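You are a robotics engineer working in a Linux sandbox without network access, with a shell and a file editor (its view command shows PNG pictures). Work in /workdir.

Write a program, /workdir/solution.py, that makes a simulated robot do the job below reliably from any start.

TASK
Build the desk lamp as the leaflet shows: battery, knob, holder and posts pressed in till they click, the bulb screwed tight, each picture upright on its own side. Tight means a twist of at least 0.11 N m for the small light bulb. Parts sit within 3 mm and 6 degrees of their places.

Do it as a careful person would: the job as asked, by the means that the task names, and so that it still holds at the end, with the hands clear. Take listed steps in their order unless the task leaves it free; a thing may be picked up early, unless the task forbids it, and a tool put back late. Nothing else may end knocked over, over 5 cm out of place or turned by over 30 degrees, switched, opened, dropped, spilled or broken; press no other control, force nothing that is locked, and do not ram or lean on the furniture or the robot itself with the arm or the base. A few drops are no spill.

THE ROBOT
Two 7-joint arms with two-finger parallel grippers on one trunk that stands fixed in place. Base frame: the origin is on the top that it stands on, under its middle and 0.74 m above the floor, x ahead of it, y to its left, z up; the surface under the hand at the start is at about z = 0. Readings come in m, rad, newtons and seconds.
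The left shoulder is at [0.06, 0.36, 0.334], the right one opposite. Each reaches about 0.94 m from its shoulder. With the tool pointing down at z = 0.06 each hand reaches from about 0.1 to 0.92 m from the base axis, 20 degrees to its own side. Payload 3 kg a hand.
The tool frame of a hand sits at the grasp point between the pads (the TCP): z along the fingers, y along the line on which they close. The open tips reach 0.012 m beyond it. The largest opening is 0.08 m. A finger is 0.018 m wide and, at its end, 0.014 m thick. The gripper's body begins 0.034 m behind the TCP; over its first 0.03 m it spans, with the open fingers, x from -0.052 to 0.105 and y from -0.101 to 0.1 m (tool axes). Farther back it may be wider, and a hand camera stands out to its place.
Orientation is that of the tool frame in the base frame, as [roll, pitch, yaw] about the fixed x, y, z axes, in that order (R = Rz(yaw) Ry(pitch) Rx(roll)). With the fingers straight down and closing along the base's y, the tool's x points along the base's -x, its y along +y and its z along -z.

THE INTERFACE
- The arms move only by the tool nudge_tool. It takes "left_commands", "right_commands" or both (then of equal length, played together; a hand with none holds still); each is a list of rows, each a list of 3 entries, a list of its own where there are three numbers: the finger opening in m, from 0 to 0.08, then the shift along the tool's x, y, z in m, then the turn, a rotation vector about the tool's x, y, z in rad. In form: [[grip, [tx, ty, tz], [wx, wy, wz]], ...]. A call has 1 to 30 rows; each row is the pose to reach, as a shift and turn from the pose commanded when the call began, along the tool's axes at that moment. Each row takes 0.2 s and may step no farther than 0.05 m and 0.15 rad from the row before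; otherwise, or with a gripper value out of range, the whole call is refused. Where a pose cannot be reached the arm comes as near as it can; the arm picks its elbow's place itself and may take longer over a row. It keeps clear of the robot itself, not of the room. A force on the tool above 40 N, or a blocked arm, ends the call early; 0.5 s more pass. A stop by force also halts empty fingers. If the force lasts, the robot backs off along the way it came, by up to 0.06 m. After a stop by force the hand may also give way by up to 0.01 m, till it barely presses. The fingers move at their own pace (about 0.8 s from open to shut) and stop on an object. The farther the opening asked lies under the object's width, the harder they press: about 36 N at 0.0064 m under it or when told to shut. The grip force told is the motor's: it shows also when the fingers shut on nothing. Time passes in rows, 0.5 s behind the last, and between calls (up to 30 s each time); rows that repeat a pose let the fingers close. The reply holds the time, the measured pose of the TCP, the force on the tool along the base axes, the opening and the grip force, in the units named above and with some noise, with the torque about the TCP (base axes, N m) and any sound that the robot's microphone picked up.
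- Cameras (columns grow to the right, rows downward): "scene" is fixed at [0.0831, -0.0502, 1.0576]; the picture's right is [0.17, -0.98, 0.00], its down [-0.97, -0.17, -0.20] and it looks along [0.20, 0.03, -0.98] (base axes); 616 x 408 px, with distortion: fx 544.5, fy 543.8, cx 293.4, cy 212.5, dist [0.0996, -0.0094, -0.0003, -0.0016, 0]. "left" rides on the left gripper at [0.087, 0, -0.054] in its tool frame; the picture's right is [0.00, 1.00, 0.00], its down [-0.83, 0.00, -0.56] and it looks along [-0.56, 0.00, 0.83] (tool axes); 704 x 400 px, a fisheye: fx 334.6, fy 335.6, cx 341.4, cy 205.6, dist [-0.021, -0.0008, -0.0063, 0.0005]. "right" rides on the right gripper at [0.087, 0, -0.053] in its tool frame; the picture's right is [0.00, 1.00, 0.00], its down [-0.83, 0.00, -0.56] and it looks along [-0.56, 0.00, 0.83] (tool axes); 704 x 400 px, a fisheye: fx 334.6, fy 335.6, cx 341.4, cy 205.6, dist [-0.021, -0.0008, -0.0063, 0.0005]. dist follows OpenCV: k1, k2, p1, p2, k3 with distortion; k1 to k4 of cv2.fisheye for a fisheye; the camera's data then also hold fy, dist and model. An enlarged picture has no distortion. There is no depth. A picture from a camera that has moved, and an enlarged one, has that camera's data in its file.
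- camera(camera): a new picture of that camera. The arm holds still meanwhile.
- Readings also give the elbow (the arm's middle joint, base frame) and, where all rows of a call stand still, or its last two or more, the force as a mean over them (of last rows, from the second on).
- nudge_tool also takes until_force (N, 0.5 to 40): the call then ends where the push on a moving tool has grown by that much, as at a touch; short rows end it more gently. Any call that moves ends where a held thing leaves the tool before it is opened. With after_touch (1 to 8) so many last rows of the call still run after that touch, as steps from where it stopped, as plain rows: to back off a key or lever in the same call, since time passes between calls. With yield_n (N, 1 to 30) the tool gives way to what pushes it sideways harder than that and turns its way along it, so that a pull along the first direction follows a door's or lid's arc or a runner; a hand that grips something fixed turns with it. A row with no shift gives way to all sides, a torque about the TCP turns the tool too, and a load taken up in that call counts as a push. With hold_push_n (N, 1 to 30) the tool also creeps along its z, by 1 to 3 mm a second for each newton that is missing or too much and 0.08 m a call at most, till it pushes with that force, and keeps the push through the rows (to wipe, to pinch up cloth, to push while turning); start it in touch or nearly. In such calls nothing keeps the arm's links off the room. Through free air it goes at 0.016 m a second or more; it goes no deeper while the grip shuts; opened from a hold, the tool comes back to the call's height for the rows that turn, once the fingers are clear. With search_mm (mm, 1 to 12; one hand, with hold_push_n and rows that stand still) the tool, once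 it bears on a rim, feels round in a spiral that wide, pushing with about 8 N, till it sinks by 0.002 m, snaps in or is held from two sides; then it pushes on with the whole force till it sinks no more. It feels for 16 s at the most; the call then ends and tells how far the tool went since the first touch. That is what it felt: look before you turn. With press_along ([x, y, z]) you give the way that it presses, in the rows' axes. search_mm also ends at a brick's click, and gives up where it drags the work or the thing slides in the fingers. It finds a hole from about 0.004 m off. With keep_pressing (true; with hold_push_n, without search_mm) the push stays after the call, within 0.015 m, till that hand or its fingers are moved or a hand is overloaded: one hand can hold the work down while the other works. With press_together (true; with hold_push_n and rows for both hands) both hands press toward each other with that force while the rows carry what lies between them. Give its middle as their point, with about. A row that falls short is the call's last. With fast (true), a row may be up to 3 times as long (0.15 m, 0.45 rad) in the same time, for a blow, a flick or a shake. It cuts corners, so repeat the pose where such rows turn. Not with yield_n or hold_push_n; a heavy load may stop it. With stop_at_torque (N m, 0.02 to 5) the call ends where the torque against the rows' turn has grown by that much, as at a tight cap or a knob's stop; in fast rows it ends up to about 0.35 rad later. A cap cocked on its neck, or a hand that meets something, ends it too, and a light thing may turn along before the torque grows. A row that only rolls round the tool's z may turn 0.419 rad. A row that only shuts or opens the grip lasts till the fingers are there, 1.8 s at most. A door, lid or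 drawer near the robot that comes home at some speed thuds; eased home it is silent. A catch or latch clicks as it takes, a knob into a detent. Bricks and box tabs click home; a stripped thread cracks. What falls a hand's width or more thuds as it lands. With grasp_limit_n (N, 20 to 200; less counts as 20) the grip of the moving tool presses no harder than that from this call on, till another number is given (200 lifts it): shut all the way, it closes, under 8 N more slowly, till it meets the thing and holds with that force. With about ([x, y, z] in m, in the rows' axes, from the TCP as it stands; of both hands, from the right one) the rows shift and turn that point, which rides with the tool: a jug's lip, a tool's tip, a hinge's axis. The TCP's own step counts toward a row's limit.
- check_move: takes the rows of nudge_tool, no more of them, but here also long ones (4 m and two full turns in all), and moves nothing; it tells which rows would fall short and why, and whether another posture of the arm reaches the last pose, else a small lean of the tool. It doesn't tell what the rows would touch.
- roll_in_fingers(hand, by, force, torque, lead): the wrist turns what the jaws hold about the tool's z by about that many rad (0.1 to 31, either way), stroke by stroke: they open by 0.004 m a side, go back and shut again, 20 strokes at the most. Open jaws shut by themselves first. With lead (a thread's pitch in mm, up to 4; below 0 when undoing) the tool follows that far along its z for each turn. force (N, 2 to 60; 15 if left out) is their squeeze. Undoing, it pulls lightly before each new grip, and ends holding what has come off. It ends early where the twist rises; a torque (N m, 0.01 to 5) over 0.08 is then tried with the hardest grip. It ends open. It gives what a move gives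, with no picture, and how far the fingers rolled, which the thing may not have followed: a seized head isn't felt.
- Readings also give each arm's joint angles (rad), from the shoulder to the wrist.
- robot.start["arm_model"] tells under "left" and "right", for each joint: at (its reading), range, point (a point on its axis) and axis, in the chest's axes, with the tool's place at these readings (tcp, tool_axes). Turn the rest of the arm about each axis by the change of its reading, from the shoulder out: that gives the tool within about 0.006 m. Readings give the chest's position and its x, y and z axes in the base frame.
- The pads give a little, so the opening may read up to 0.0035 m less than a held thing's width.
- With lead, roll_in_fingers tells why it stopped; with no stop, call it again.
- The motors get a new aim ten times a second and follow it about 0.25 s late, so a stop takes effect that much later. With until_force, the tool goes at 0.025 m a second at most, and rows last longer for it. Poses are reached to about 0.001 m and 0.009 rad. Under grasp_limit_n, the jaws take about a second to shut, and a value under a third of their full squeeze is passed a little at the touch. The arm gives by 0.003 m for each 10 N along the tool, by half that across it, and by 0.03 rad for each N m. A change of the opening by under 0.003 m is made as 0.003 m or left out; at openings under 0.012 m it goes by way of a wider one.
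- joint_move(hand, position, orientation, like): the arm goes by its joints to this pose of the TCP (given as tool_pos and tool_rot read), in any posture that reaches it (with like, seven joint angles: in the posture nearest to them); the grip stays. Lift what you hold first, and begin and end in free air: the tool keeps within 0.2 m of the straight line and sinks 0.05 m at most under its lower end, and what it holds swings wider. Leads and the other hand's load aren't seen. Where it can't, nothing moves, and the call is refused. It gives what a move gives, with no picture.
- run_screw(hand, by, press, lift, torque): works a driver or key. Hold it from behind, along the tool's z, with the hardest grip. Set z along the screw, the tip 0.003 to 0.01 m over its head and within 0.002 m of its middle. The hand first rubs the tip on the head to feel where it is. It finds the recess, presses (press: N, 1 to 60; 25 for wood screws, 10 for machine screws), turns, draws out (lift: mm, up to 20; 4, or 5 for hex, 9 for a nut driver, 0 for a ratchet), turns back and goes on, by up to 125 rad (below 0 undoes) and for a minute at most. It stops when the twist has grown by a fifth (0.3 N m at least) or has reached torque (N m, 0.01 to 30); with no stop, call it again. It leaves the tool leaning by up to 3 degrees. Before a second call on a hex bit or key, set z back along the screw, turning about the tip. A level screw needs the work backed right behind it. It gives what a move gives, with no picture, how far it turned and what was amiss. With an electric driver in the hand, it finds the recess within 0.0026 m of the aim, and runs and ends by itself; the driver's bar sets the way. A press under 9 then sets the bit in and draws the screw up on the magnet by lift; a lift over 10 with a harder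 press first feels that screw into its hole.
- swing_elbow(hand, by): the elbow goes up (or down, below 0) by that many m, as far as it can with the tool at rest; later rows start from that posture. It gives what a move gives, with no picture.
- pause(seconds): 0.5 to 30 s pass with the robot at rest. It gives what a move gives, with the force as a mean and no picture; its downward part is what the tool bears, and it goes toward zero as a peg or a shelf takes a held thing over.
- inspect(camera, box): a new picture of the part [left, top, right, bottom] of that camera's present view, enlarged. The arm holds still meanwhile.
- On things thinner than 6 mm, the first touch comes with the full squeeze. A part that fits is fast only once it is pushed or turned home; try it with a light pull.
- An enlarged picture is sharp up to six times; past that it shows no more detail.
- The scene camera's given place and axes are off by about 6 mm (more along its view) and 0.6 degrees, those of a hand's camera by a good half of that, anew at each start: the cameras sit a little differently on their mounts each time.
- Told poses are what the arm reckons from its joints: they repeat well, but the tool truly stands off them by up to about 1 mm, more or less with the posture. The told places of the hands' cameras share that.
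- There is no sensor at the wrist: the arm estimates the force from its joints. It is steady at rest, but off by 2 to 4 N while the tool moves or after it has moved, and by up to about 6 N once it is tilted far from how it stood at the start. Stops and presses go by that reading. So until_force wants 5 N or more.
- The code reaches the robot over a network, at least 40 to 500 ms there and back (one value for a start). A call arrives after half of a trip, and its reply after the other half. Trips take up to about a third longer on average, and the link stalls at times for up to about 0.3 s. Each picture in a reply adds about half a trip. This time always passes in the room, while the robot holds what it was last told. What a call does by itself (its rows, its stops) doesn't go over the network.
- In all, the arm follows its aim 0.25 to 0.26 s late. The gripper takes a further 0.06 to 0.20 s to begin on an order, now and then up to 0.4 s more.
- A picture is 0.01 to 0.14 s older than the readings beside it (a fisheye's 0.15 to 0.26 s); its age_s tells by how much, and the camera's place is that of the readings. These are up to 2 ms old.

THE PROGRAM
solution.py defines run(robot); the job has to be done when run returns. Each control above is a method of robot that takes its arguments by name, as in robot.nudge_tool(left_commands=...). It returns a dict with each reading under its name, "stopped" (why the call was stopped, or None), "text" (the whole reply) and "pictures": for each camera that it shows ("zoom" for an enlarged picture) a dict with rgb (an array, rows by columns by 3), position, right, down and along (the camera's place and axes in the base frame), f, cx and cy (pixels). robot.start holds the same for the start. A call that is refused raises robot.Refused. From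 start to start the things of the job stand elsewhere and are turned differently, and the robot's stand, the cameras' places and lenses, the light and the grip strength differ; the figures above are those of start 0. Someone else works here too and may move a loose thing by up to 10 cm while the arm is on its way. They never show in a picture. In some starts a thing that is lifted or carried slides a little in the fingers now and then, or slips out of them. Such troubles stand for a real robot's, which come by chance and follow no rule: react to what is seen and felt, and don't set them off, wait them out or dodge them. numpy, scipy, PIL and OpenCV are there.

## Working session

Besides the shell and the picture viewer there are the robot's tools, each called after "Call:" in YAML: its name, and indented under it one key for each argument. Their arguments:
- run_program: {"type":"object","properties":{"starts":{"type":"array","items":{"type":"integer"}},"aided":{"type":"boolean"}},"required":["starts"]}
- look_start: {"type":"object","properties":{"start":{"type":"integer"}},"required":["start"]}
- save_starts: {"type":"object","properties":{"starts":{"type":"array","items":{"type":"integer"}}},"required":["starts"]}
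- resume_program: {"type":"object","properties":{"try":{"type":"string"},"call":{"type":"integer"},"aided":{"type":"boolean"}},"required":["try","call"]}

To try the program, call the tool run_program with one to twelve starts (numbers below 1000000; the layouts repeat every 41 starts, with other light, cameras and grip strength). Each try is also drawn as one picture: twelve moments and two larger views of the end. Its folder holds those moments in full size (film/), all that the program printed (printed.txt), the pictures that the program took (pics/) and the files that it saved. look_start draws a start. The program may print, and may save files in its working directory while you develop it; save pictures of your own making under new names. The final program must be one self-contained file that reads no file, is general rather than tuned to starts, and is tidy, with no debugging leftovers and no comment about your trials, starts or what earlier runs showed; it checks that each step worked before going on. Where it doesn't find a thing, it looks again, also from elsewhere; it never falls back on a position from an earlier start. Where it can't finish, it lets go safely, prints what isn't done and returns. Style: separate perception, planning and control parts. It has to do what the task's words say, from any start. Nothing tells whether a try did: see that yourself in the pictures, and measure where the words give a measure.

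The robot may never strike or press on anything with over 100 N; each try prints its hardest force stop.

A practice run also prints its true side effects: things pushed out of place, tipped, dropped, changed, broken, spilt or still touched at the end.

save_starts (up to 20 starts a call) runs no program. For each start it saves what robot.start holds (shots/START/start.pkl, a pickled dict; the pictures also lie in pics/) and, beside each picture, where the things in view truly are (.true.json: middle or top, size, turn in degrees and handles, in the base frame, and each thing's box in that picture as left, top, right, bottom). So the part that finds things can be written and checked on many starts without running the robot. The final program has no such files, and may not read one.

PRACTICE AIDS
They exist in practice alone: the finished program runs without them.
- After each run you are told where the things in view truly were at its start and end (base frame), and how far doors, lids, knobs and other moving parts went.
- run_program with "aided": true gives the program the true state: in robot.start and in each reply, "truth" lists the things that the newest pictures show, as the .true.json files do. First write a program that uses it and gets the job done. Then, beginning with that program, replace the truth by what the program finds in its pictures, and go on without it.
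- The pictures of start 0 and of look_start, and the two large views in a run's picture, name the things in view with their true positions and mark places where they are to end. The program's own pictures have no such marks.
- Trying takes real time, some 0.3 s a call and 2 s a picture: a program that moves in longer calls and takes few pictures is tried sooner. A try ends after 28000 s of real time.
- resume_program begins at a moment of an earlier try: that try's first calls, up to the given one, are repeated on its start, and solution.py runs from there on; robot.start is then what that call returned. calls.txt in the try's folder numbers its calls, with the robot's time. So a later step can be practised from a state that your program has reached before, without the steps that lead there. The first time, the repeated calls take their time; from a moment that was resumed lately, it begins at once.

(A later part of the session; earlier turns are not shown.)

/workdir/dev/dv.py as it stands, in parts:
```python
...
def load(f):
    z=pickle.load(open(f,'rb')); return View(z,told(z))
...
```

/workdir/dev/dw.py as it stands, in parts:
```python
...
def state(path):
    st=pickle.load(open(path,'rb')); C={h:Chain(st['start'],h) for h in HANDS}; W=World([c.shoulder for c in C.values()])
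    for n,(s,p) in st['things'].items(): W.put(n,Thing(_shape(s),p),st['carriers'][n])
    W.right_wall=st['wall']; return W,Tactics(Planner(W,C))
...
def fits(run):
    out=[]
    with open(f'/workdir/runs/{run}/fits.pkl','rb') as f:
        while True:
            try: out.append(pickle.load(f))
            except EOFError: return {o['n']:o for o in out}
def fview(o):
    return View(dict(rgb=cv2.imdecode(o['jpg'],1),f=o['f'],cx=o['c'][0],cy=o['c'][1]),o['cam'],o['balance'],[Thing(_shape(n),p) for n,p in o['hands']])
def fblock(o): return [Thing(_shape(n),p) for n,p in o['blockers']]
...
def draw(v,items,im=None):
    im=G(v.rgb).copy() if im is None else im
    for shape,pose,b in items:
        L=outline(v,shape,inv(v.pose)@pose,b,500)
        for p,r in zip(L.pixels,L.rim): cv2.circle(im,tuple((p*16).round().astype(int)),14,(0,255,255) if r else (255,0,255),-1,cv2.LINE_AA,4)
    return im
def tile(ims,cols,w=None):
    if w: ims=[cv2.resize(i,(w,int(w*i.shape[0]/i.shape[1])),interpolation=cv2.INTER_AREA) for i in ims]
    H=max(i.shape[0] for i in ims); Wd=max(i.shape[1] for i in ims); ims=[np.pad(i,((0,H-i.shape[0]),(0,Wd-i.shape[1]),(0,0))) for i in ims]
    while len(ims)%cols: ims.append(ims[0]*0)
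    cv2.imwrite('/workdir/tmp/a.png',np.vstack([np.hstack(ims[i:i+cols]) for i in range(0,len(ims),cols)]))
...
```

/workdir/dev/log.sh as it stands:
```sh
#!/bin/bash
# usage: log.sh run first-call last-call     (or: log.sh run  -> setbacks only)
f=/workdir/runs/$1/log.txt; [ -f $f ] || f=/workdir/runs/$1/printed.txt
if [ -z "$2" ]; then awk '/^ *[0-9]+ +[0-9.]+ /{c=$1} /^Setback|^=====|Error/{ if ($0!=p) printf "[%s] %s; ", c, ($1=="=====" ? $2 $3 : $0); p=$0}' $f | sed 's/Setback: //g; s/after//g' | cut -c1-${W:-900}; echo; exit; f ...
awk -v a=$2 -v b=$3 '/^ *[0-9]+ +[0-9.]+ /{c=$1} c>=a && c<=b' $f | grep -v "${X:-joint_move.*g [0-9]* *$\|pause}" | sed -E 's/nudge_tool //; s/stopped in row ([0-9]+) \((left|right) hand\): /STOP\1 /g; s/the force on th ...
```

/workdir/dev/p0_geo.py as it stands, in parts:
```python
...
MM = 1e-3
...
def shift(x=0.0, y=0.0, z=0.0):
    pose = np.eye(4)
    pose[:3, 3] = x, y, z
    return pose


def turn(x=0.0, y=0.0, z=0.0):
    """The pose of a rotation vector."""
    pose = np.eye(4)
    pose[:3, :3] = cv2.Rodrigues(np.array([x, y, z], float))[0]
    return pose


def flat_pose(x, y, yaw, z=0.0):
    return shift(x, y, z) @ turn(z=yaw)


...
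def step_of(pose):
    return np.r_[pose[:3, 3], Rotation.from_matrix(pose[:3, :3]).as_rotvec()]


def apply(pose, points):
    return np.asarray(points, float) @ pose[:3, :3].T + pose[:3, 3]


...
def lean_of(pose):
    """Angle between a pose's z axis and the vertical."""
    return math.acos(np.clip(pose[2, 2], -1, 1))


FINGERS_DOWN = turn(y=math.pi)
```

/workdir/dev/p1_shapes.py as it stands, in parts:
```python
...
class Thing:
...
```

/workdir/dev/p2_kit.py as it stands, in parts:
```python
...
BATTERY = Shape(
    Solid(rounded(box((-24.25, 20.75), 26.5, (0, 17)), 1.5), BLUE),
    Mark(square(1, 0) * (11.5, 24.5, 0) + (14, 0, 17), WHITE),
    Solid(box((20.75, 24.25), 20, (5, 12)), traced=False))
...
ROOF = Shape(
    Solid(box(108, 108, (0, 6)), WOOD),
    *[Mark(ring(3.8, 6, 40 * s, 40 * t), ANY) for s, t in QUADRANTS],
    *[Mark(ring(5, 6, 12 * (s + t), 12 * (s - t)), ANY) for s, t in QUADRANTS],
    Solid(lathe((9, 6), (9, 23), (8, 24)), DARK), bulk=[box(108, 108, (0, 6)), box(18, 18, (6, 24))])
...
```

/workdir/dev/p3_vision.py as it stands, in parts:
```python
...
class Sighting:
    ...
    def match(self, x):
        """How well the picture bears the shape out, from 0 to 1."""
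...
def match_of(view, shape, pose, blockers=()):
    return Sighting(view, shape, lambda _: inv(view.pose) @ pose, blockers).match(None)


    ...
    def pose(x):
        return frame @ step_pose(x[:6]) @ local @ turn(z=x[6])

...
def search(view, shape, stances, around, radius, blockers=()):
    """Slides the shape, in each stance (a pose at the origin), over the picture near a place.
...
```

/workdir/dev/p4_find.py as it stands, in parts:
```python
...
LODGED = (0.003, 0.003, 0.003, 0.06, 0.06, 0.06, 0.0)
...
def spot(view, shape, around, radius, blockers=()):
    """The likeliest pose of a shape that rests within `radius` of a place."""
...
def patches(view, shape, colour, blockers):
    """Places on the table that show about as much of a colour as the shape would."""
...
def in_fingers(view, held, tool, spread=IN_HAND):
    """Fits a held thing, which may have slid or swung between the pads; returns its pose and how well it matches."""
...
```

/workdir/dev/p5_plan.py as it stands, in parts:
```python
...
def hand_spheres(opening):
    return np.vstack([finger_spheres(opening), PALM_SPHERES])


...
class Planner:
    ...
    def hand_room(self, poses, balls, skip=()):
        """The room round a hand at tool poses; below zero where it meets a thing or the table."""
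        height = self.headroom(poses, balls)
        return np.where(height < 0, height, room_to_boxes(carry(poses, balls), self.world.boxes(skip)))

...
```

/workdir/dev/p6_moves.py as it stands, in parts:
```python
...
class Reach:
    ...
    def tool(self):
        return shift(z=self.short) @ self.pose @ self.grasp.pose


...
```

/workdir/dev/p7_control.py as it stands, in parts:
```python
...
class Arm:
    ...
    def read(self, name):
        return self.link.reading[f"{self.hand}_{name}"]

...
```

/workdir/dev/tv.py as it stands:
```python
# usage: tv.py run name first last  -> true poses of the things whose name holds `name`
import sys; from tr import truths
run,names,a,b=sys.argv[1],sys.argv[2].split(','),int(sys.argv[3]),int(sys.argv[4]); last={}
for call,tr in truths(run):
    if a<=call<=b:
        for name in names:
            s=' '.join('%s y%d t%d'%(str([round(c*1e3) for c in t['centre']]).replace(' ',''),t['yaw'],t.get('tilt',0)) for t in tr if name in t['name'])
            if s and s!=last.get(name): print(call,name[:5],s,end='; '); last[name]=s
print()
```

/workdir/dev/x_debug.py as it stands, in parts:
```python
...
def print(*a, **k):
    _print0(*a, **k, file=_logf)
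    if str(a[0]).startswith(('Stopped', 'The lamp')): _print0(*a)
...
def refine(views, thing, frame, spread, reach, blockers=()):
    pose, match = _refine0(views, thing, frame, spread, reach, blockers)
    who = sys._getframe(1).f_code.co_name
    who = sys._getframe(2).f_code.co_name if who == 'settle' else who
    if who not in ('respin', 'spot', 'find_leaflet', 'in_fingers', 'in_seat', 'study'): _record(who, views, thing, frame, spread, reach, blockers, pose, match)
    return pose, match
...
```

```bash
cd /workdir/dev; cat > /tmp/s.py <<'E'
import re,glob,collections
R=collections.defaultdict(list)
for r in sorted(glob.glob('/workdir/runs/02[78]_*')):
    for l in open(r+'/log.txt'):
        m=re.match(r' *fit (\d+) \(call \d+\) (\w+) (\S+) match ([\d.]+)',l)
        if m: R[m[2],'panel' if m[3] in('tree','rocket','star','heart') else m[3]].append((float(m[4]),r[14:].replace('_start','/'),m[1]))
for p,v in sorted(R.items()):
    v.sort(); print(p,len(v),'med %.2f'%v[len(v)//2][0],' '.join('%.2f(%s#%s)'%x if k<3 else '%.2f'%x[0] for k,x in enumerate(v[:8])))
E
python3 /tmp/s.py; cat > /tmp/t.py <<'E'
exec(open('dw.py').read().split("if __name__")[0])
F=fits('028_start17'); ims=[]
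for n in (126,128,130,134):
    o=F[n]; v=fview(o); tool=o['frame']; local=inv(tool)@o['prior']; t0=time.time()
    res=[(in_fingers(v,Thing(ROOF,tool@turn(y=a)@local),tool),a) for a in (-1.2,-.8,-.4,.4,.8,1.2)]
    print(n,[(a,round(r[1],2)) for r,a in res],time.time()-t0)
    (pose,m),a=max(res,key=lambda r:r[0][1]); print(step_of(inv(tool)@pose@inv(local)), 'tilt',np.degrees(lean_of(pose)))
    ims.append(draw(v,[(ROOF,pose,[])]))
F=fits('028_start0')
for n in (23,29,75,78):
    o=F[n]; v=fview(o); P=o['prior']; mid=shift(*apply(P,BATTERY.middle)-P[:3,3])@P
    res=[(refine([v],Thing(BATTERY,shift(z=.004)@mid@turn(*t)@inv(mid)@P),mid,LODGED,.003,fblock(o)),t) for t in ((0,0),(.3,0),(-.3,0),(0,.2),(0,-.2))]
    print(n,[(t,round(r[1],2)) for r,t in res]); (pose,m),a=max(res,key=lambda r:r[0][1]); print(np.degrees(lean_of(pose)),apply(pose,BATTERY.middle)*1e3)
    ims.append(draw(v,[(BATTERY,pose,fblock(o))]))
tile(ims,4,380)
E
OMP_NUM_THREADS=1 python3 /tmp/t.py
```

```text
('berth', 'BATTERY') 5 med 0.52 0.52(028/0#31) 0.52(028/0#42) 0.52(028/0#53) 0.52 0.54
('berth', 'POST') 1 med 0.68 0.68(028/16#70)
('calibrate', 'BASE') 128 med 0.80 0.70(028/19#4) 0.70(028/19#7) 0.71(027/8#5) 0.73 0.73 0.74 0.74 0.75
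('confirm', 'BATTERY') 31 med 0.42 0.35(028/0#78) 0.38(028/0#29) 0.38(028/0#45) 0.39 0.39 0.39 0.39 0.39
('confirm', 'BULB') 16 med 0.78 0.71(027/11#49) 0.74(027/8#55) 0.76(027/10#44) 0.76 0.76 0.76 0.76 0.77
('confirm', 'HOLDER') 18 med 0.71 0.60(028/17#47) 0.62(028/19#32) 0.63(027/6#34) 0.67 0.69 0.69 0.69 0.69
('confirm', 'KNOB') 16 med 0.92 0.85(027/8#27) 0.88(028/14#23) 0.90(028/13#23) 0.91 0.91 0.91 0.91 0.92
('confirm', 'POST') 60 med 0.73 0.62(027/10#72) 0.62(027/7#58) 0.63(027/7#65) 0.65 0.65 0.67 0.67 0.68
('confirm', 'ROOF') 14 med 0.74 0.68(028/14#108) 0.71(027/7#113) 0.72(027/8#115) 0.72 0.72 0.73 0.73 0.74
('confirm', 'panel') 73 med 0.88 0.75(028/9#89) 0.76(028/18#95) 0.77(027/11#92) 0.77 0.78 0.79 0.79 0.80
('gauge', 'BATTERY') 46 med 0.67 0.54(028/18#14) 0.55(028/18#12) 0.55(028/18#17) 0.55 0.58 0.61 0.63 0.63
('gauge', 'BULB') 50 med 0.68 0.34(028/15#43) 0.40(028/13#34) 0.46(028/12#40) 0.49 0.51 0.51 0.51 0.51
('gauge', 'HOLDER') 62 med 0.65 0.46(028/0#87) 0.48(027/6#32) 0.48(027/8#35) 0.48 0.49 0.49 0.49 0.50
('gauge', 'KNOB') 39 med 0.93 0.62(028/17#33) 0.63(028/17#25) 0.63(028/17#31) 0.66 0.66 0.69 0.74 0.76
('gauge', 'POST') 124 med 0.71 0.45(028/17#73) 0.49(028/17#75) 0.52(028/17#83) 0.53 0.58 0.60 0.60 0.60
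('gauge', 'ROOF') 52 med 0.66 0.11(028/17#130) 0.12(028/17#139) 0.13(028/17#134) 0.13 0.16 0.16 0.17 0.20
('gauge', 'panel') 61 med 0.84 0.67(028/13#90) 0.68(028/16#85) 0.70(028/12#84) 0.71 0.71 0.72 0.74 0.74
('locate', 'BASE') 437 med 0.81 0.40(027/6#45) 0.61(027/11#37) 0.71(028/9#45) 0.72 0.73 0.73 0.74 0.74
('locate', 'BATTERY') 21 med 0.70 0.25(028/0#41) 0.27(028/0#30) 0.27(028/0#63) 0.28 0.37 0.61 0.67 0.68
('locate', 'BULB') 23 med 0.75 0.55(028/16#38) 0.63(027/10#33) 0.69(027/2#45) 0.70 0.72 0.72 0.73 0.73
('locate', 'HOLDER') 30 med 0.79 0.02(027/8#28) 0.60(027/8#32) 0.67(028/17#36) 0.70 0.71 0.72 0.74 0.74
('locate', 'KNOB') 20 med 0.93 0.83(027/8#17) 0.83(027/8#21) 0.84(027/8#18) 0.84 0.85 0.91 0.92 0.92
('locate', 'POST') 61 med 0.71 0.59(027/10#66) 0.62(027/7#59) 0.64(027/11#57) 0.64 0.66 0.67 0.67 0.67
('locate', 'RACK') 60 med 0.91 0.84(027/10#73) 0.84(027/11#78) 0.85(028/12#77) 0.85 0.86 0.86 0.87 0.87
('locate', 'ROOF') 16 med 0.77 0.66(028/14#101) 0.70(027/6#100) 0.70(028/15#104) 0.71 0.71 0.72 0.73 0.75
('locate', "[('Solid") 273 med 0.72 0.22(028/17#143) 0.57(027/11#106) 0.58(027/11#109) 0.58 0.59 0.61 0.62 0.62
('read_rack', 'RACK') 16 med 0.61 0.55(027/11#9) 0.58(027/10#9) 0.58(027/8#9) 0.58 0.59 0.59 0.59 0.59
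('study', 'HOLDER') 3 med 0.60 0.49(027/8#31) 0.60(027/8#29) 0.69(027/8#30)
('study', 'ROOF') 1 med 0.79 0.79(028/12#102)
('taker', 'BULB') 15 med 0.58 0.54(027/7#37) 0.55(028/12#41) 0.55(028/13#35) 0.55 0.56 0.57 0.58 0.58
('taker', 'HOLDER') 19 med 0.62 0.56(027/10#26) 0.56(028/0#88) 0.56(028/14#26) 0.57 0.58 0.58 0.60 0.61
126 [(-1.2, 0.13), (-0.8, 0.13), (-0.4, 0.08), (0.4, 0.34), (0.8, 0.81), (1.2, 0.5)] 5.365736961364746
[-0.    0.    0.01 -0.    0.85  0.01] tilt 48.394098066637106
128 [(-1.2, 0.13), (-0.8, 0.08), (-0.4, 0.12), (0.4, 0.34), (0.8, 0.7), (1.2, 0.43)] 5.033812761306763
[-0.    0.    0.01 -0.    0.85  0.01] tilt 48.43667297882659
130 [(-1.2, 0.11), (-0.8, 0.11), (-0.4, 0.11), (0.4, 0.22), (0.8, 0.62), (1.2, 0.49)] 4.740075588226318
[-0.   -0.    0.01  0.06  0.81  0.03] tilt 46.76134957364416
134 [(-1.2, 0.13), (-0.8, 0.07), (-0.4, 0.13), (0.4, 0.22), (0.8, 0.77), (1.2, 0.76)] 4.808698654174805
[-0.   -0.    0.01  0.08  0.94  0.07] tilt 54.13930215466255
23 [((0, 0), 0.45), ((0.3, 0), 0.41), ((-0.3, 0), 0.65), ((0, 0.2), 0.34), ((0, -0.2), 0.27)]
16.988148816101376 [334.81 -54.39  33.19]
29 [((0, 0), 0.42), ((0.3, 0), 0.38), ((-0.3, 0), 0.69), ((0, 0.2), 0.33), ((0, -0.2), 0.23)]
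18.618129835311308 [334.92 -54.64  32.63]
75 [((0, 0), 0.52), ((0.3, 0), 0.41), ((-0.3, 0), 0.55), ((0, 0.2), 0.32), ((0, -0.2), 0.38)]
20.479648425699295 [336.2  -56.44  32.08]
78 [((0, 0), 0.36), ((0.3, 0), 0.32), ((-0.3, 0), 0.65), ((0, 0.2), 0.28), ((0, -0.2), 0.22)]
18.781173475270684 [335.54 -56.34  32.4 ]
```

View /workdir/tmp/a.png

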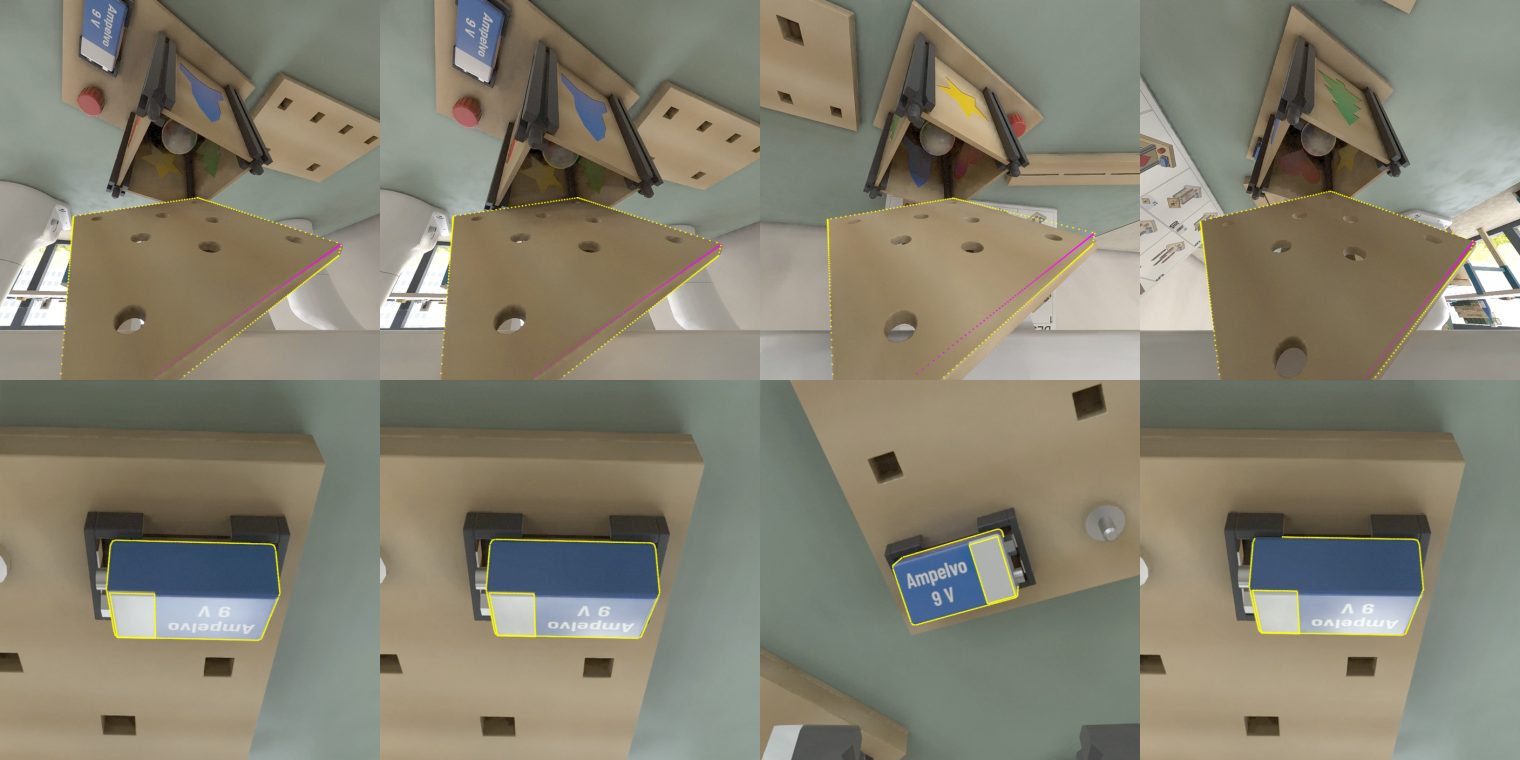

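```bash
cd /workdir/dev; grep -c shove ../runs/028_start9/log.txt; grep "shove.*20.0" ../runs/028_start9/log.txt | cut -c1-150; python3 tv.py 028_start9 base 0 200; cat > /tmp/t.py <<'E'
exec(open('dw.py').read().split("if __name__")[0])
def wides(run):
    out=[]
    with open(f'/workdir/runs/{run}/wide.pkl','rb') as f:
        while True:
            try: out.append(pickle.load(f))
            except EOFError: return out
W,T=state('/workdir/runs/028_start17/state_roof.pkl')
ws=[o for o in wides('028_start17') if 905<o['call']<940]; print([o['call'] for o in ws])
whole=W.whole('base'); ims=[]
print(whole.shape.main_colour, whole.shape.radius, whole.shape.middle)
for o in ws:
    v=fview(o); ps=list(patches(v,whole.shape,whole.shape.main_colour,[]))
    sc=search(v,whole.shape,[whole.pose],whole.middle,0.01)[0][0]
    res=[spot(v,whole.shape,p,0.01+min(whole.shape.radius,.12),[]) for p in ps]
    print(o['call'],'true score %.2f match %.2f'%(sc,match_of(v,whole.shape,whole.pose)),[(np.round(p,2).tolist(),round(f.score,2)) for p,f in zip(ps,res)])
    ims.append(draw(v,[(whole.shape,whole.pose,[])]))
tile(ims[:6],3,500)
W,T=state('/workdir/runs/028_start14/state_bulb.pkl')
x,y,z=apply(W.things['base'].pose,np.array([0,30,30.7+48])*MM)
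for a in np.arange(-3.1,3.2,.2): print('%.1f:%.0f'%(a,1e3*T.planner.hand_room((flat_pose(x,y,a,z)@FINGERS_DOWN)[None],hand_spheres(.05),['bulb'])[0]),end=' ')
E
OMP_NUM_THREADS=1 python3 /tmp/t.py; grep -A3 -- "--- 281 " ../runs/028_start14/texts.txt
```

```text
6
  75  180.0 shove     right nudge_tool [205.8  18.3  15.9] F [-2.1  3.8 -0.5] Mz 0.12 w 80.0 g 0 rows 30 [-88.38   0.     0.     0.     0.    -0.  ] {
  76  182.3 shove     right nudge_tool [211.9  -1.1  15.8] F [ 0.   3.8 -1.8] Mz 0.09 w 80.0 g 0 rows 7 [-20.62  -0.     0.     0.     0.    -0.  ] {'
1 base [170,18,18] y-72 t0; 75 base [193,-58,18] y-72 t0; 76 base [199,-77,18] y-72 t0; 116 base [199,-78,18] y-72 t0; 119 base [198,-77,18] y-72 t0; 120 base [198,-77,17] y-72 t0; 123 base [198,-77,18] y-72 t0; 163 base [198,-78,18] y-72 t0; 
[917, 920, 923, 927, 931, 936, 939]
0 0.12795203202763133 [0.   0.   0.07]
917 true score 0.40 match 0.23 [([0.35, -0.19], 0.21), ([0.42, 0.31], 0.0), ([0.36, -0.06], 0.19), ([0.62, 0.15], 0.0), ([0.41, 0.18], 0.0)]
920 true score 0.40 match 0.21 [([0.34, -0.19], 0.19), ([0.38, 0.46], 0.0), ([0.42, 0.3], 0.0), ([0.35, -0.06], 0.2), ([0.37, 0.14], 0.31), ([0.6, 0.02], 0.0)]
923 true score 0.49 match 0.20 [([0.38, 0.49], 0.0), ([0.42, 0.32], 0.0), ([0.36, 0.12], 0.37), ([0.34, -0.04], 0.38), ([0.6, 0.02], 0.0)]
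927 true score 0.46 match 0.20 [([0.36, -0.08], 0.0), ([0.4, 0.4], 0.0), ([0.43, 0.27], 0.0), ([0.36, 0.12], 0.37), ([0.62, 0.02], 0.0)]
931 true score 0.38 match 0.32 [([0.34, -0.18], 0.17), ([0.36, -0.06], 0.0), ([0.38, 0.08], 0.32), ([0.43, 0.23], 0.0), ([0.62, 0.19], 0.0), ([0.62, 0.06], 0.0)]
936 true score 0.39 match 0.19 [([0.38, 0.46], 0.0), ([0.42, 0.3], 0.0), ([0.37, 0.14], 0.3), ([0.6, 0.02], 0.0), ([0.36, -0.02], 0.25), ([0.61, 0.18], 0.0)]
939 true score 0.43 match 0.22 [([0.35, -0.19], 0.22), ([0.42, 0.31], 0.0), ([0.36, -0.06], 0.19), ([0.62, 0.18], 0.0), ([0.37, 0.14], 0.29)]
-3.1:5 -2.9:20 -2.7:23 -2.5:23 -2.3:23 -2.1:14 -1.9:3 -1.7:1 -1.5:8 -1.3:22 -1.1:23 -0.9:23 -0.7:23 -0.5:11 -0.3:-0 -0.1:-1 0.1:9 0.3:24 0.5:23 0.7:23 0.9:23 1.1:23 1.3:24 1.5:25 1.7:25 1.9:24 2.1:23 2.3:23 2.5:23 2.7:7 2.9:-1 3.1:0 --- 281 nudge_tool
clock: 512.3
left_tool_pos: [0.3654, 0.0657, 0.0784]
left_tool_rot: [3.142, -0.002, -0.524]
```

View /workdir/tmp/a.png

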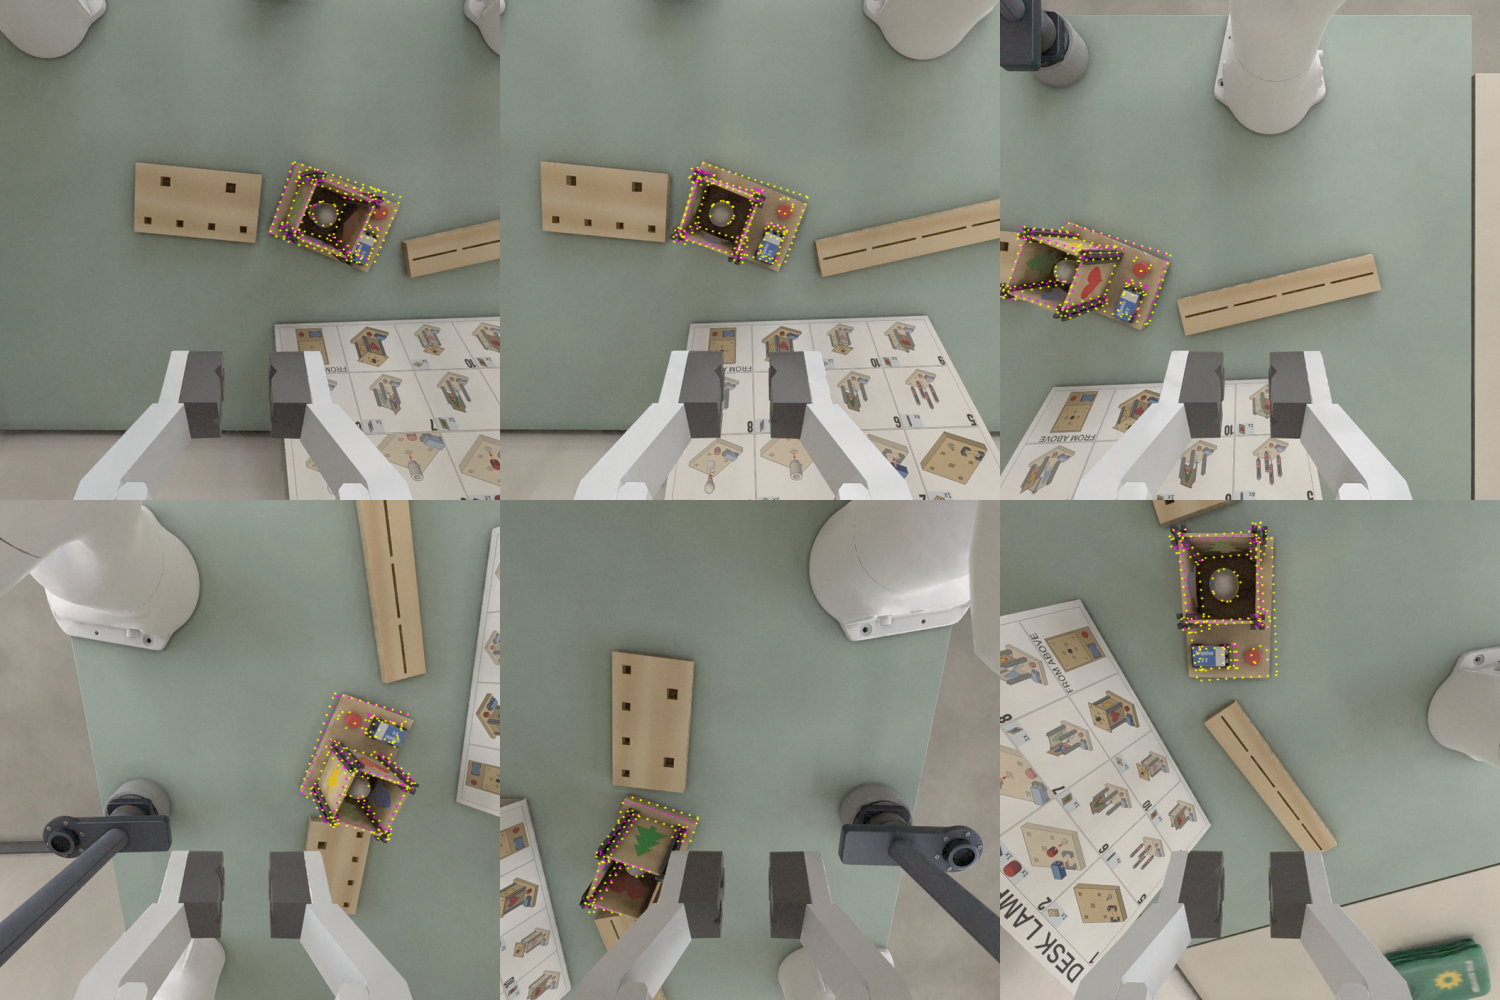

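```bash
cd /workdir/dev; grep -n "limit at 40" ../runs/028*/log.txt | cut -c1-60; for x in "9 228 234" "9 760 770" "18 72 80" "17 250 285"; do set -- $x; echo "-- $1"; W=170 ./log.sh 028_start$1 $2 $3 | grep -v "home_in\|travel\|return_to"; done
```

```text
../runs/028_start15/log.txt:92:  99  188.3 insert    right n
../runs/028_start18/log.txt:70:  77  153.3 close_on  right n
../runs/028_start9/log.txt:230: 235  482.6 insert    right n
../runs/028_start9/log.txt:769: 764 1445.8 close_on  left  n
-- 9
 232 476.8 lower right [227.6 -67.6 49.2] F [-0.4 2.1 0.2] Mz 0.12 w 25.5 g 27 rows 10 [0.09 -0. 15. 0. 0. 0. ] {'uf': 8.0} STOP8 force
 234 479.2 relax right [227.6 -67.6 49.2] F [-0.7 1.8 -0.4] Mz 0.10 w 25.5 g 27 rows 1 [0. -0. -0. 0. -0. 0.] 
-- 9
 fit 105 (call 761) locate ROOF match 0.79 moved [-0.52 0.0 -1.1 -1.2 0.1 1.5 ]
 762 1441.9 close_on left [274.9 275.1 50.3] F [1. -0.5 3.9] Mz -0.12 w 29.0 g 0 rows 2 [-0.33 0.4 26.4 -0. -2.1 -1.7] {'uf': 8.0} 
 764 1445.8 close_on left [261.2 280.8 20.2] F [1.2 -0.8 2. ] Mz -0.04 w 29.0 g 0 rows 2 [0.08 -0.3 35.1 -0. -2.1 -1.7] {'uf': 8.0} STOP2 the force on the tool passed its
 765 1446.8 close_on left [262.1 280.9 20.9] F [-0.7 -1.6 2.9] Mz -0.26 w 29.0 g 0 rows 1 [-0. 0. -1. 0. 0. 0.] 
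 766 1448.1 close_on left [261.8 280.9 20.8] F [-0.2 -1.5 3.8] Mz -0.26 w 17.1 g 27 rows 1 [-0. 0. 0. 0. 0. 0.] 
 768 1451.2 pick left [261.5 280.8 65.8] F [2. -1.3 0.9] Mz -0.19 w 17.1 g 27 rows 4 [19.29 -0.0 -40.6 0. 0. 0. ] 
-- 18
 72 146.8 pick right [153.5 31. 66.5] F [1.9 0.7 0.3] Mz 0.27 w 60.0 g 0 rows 1 [-0. 0. 0. -0. 0. 0.] 
 fit 10 (call 74) locate BATTERY match 0.61 moved [-0.69 -0.2 -0.0 0.1 0.1 11.8]
 75 149.9 close_on right [144. 39. 45.4] F [0. -1.9 0.6] Mz -0.34 w 38.0 g 0 rows 1 [0.18 -0.0 24.9 3.0 1.8 -11.3] {'uf': 8.0} 
 77 153.3 close_on right [131.2 49. 15.3] F [1.2 -0.4 -0.7] Mz -0.06 w 38.0 g 0 rows 2 [-0.05 -0.1 35.6 3.2 -3.1 0.7] {'uf': 8.0} STOP2 the force on the tool passed its l
 78 154.2 close_on right [131.1 49. 16.4] F [1.4 -0.6 -0.9] Mz -0.01 w 38.0 g 0 rows 1 [0. -0. -1. -0. 0. 0.] 
 79 155.2 close_on right [131.1 49. 16.3] F [1.5 -0.4 -0.6] Mz 0.00 w 25.9 g 39 rows 1 [0. 0. 0. -0. 0. 0.] 
-- 17
 250 427.4 press_home right [358.2 62. 97.7] F [0.4 -1.7 2.5] Mz 0.30 w 0.0 g 19 rows 1 [0. -0. 0. 0. -0. -0.] 
 252 430.9 press_home right [359.1 63. 63.6] F [0.3 -0.7 2.4] Mz 0.20 w 0.0 g 20 rows 2 [-0.05 -0.1 41.6 0.0 -1. -2. ] {'uf': 8.0} STOP2 force
 254 434.5 press_home right [359.1 63.3 63.1] F [-0.1 -0.3 3.1] Mz 0.10 w 0.0 g 19 rows 8 [-0.07 0.0 14. 0. -2. 0. ] {'uf': 32.0} STOP8 force
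 255 435.6 press_home right [358.8 62.3 112.7] F [0.7 -0.8 0.4] Mz 0.04 w 0.0 g 20 rows 2 [0.4 0.02 -50. 0. 0. -0. ] 
 256 436.9 press_home right [358.6 62.5 113. ] F [1. -0.3 -0.1] Mz 0.08 w 39.9 g 0 rows 1 [0. 0. 0. 0. 0. -0.] 
 fit 46 (call 258) locate BASE match 0.85 moved [-0.01 -0.1 0.1 1.4 0.3 0.4]
 fit 47 (call 259) confirm HOLDER match 0.60 moved [0.27 0.2 2.4 -13.3 12.8 -2.0]
 fit 48 (call 262) locate BASE match 0.85 moved [-0.05 0.0 0.2 1.4 0.4 0.0]
 263 441.5 press_home right [358.1 62.3 98.1] F [-0.5 -0.9 2.1] Mz 0.23 w 39.9 g 0 rows 1 [-0.81 -4.9 9.5 0.0 -1. -2. ] 
 264 442.7 press_home right [358.2 62.1 98. ] F [-0.5 -0.6 2. ] Mz 0.21 w 0.0 g 19 rows 1 [0. -0. 0. 0. -0. -0.] 
 266 446.3 press_home right [358.6 62.8 63.1] F [0.8 -1.5 2.1] Mz 0.25 w 0.0 g 20 rows 2 [-0.12 -0.1 41.8 -0.0 -0.9 5. ] {'uf': 8.0} STOP2 force
 268 449.8 press_home right [358.5 62.8 62.6] F [-0.3 -1. 0.7] Mz 0.15 w 0.0 g 20 rows 8 [-0.07 -0.0 14. -0. -2. 0.0] {'uf': 32.0} STOP8 force
 269 450.8 press_home right [358. 62.1 112.6] F [-0.6 0.4 0. ] Mz 0.08 w 0.0 g 20 rows 2 [0.05 -0.0 -50. -0. 0. 0. ] 
 270 452.0 press_home right [358.2 62.2 112.7] F [-0.7 0.3 0. ] Mz 0.09 w 39.9 g 0 rows 1 [-0. -0. 0. -0. 0. 0.] 
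 fit 49 (call 272) locate BASE match 0.85 moved [0.05 -0.2 0.4 0.9 0.4 -0.4]
 fit 50 (call 273) confirm HOLDER match 0.67 moved [0.24 0.4 2.9 -32.7 16.2 -2.3]
 fit 51 (call 276) locate BASE match 0.87 moved [0.05 0.0 0.1 1.0 0.8 0.2]
 277 456.6 press_home right [358.4 62.3 98.3] F [-0.2 -1.7 2. ] Mz 0.18 w 39.9 g 0 rows 1 [-0.87 -4.9 9.3 -5.9 -0.0 -2. ] 
 278 457.9 press_home right [358.3 62.3 98.2] F [-0.2 -1.5 2.1] Mz 0.18 w 0.0 g 20 rows 1 [0. 0. 0. 0. -0. -0.] 
 280 461.4 press_home right [358. 62.5 62.2] F [0.8 -1.1 2.4] Mz 0.17 w 0.0 g 20 rows 2 [-0.21 -0.0 42.0 3.1 2. 3. ] {'uf': 8.0} STOP2 force
 282 464.7 press_home right [357.5 62.4 59.4] F [-8.8 -10.1 29.4] Mz 0.00 w 0.0 g 20 rows 8 [-0.03 -0.0 14. -0. 0. 0. ] {'uf': 32.0} {'heard': 'snap'} 
 283 466.5 press_home right [358.1 62.7 98.2] F [0.6 -0.4 0.5] Mz 0.08 w 0.0 g 20 rows 2 [0.35 0.0 -50. -0. 0. 0. ] 
 284 467.7 press_home right [358.1 62.7 98.1] F [0.9 -0.3 0.4] Mz 0.07 w 39.9 g 0 rows 1 [0. -0. 0. -0. 0. 0.] 
 fit 52 (call 286) locate BASE match 0.84 moved [0.14 0.3 0.1 0.8 0.0 0.1]
 fit 53 (call 287) confirm HOLDER match 0.72 moved [0.26 0.4 0.8 -36.8 16.6 -0.4]
===== bulb after call 287 cpu 81 real 574
```

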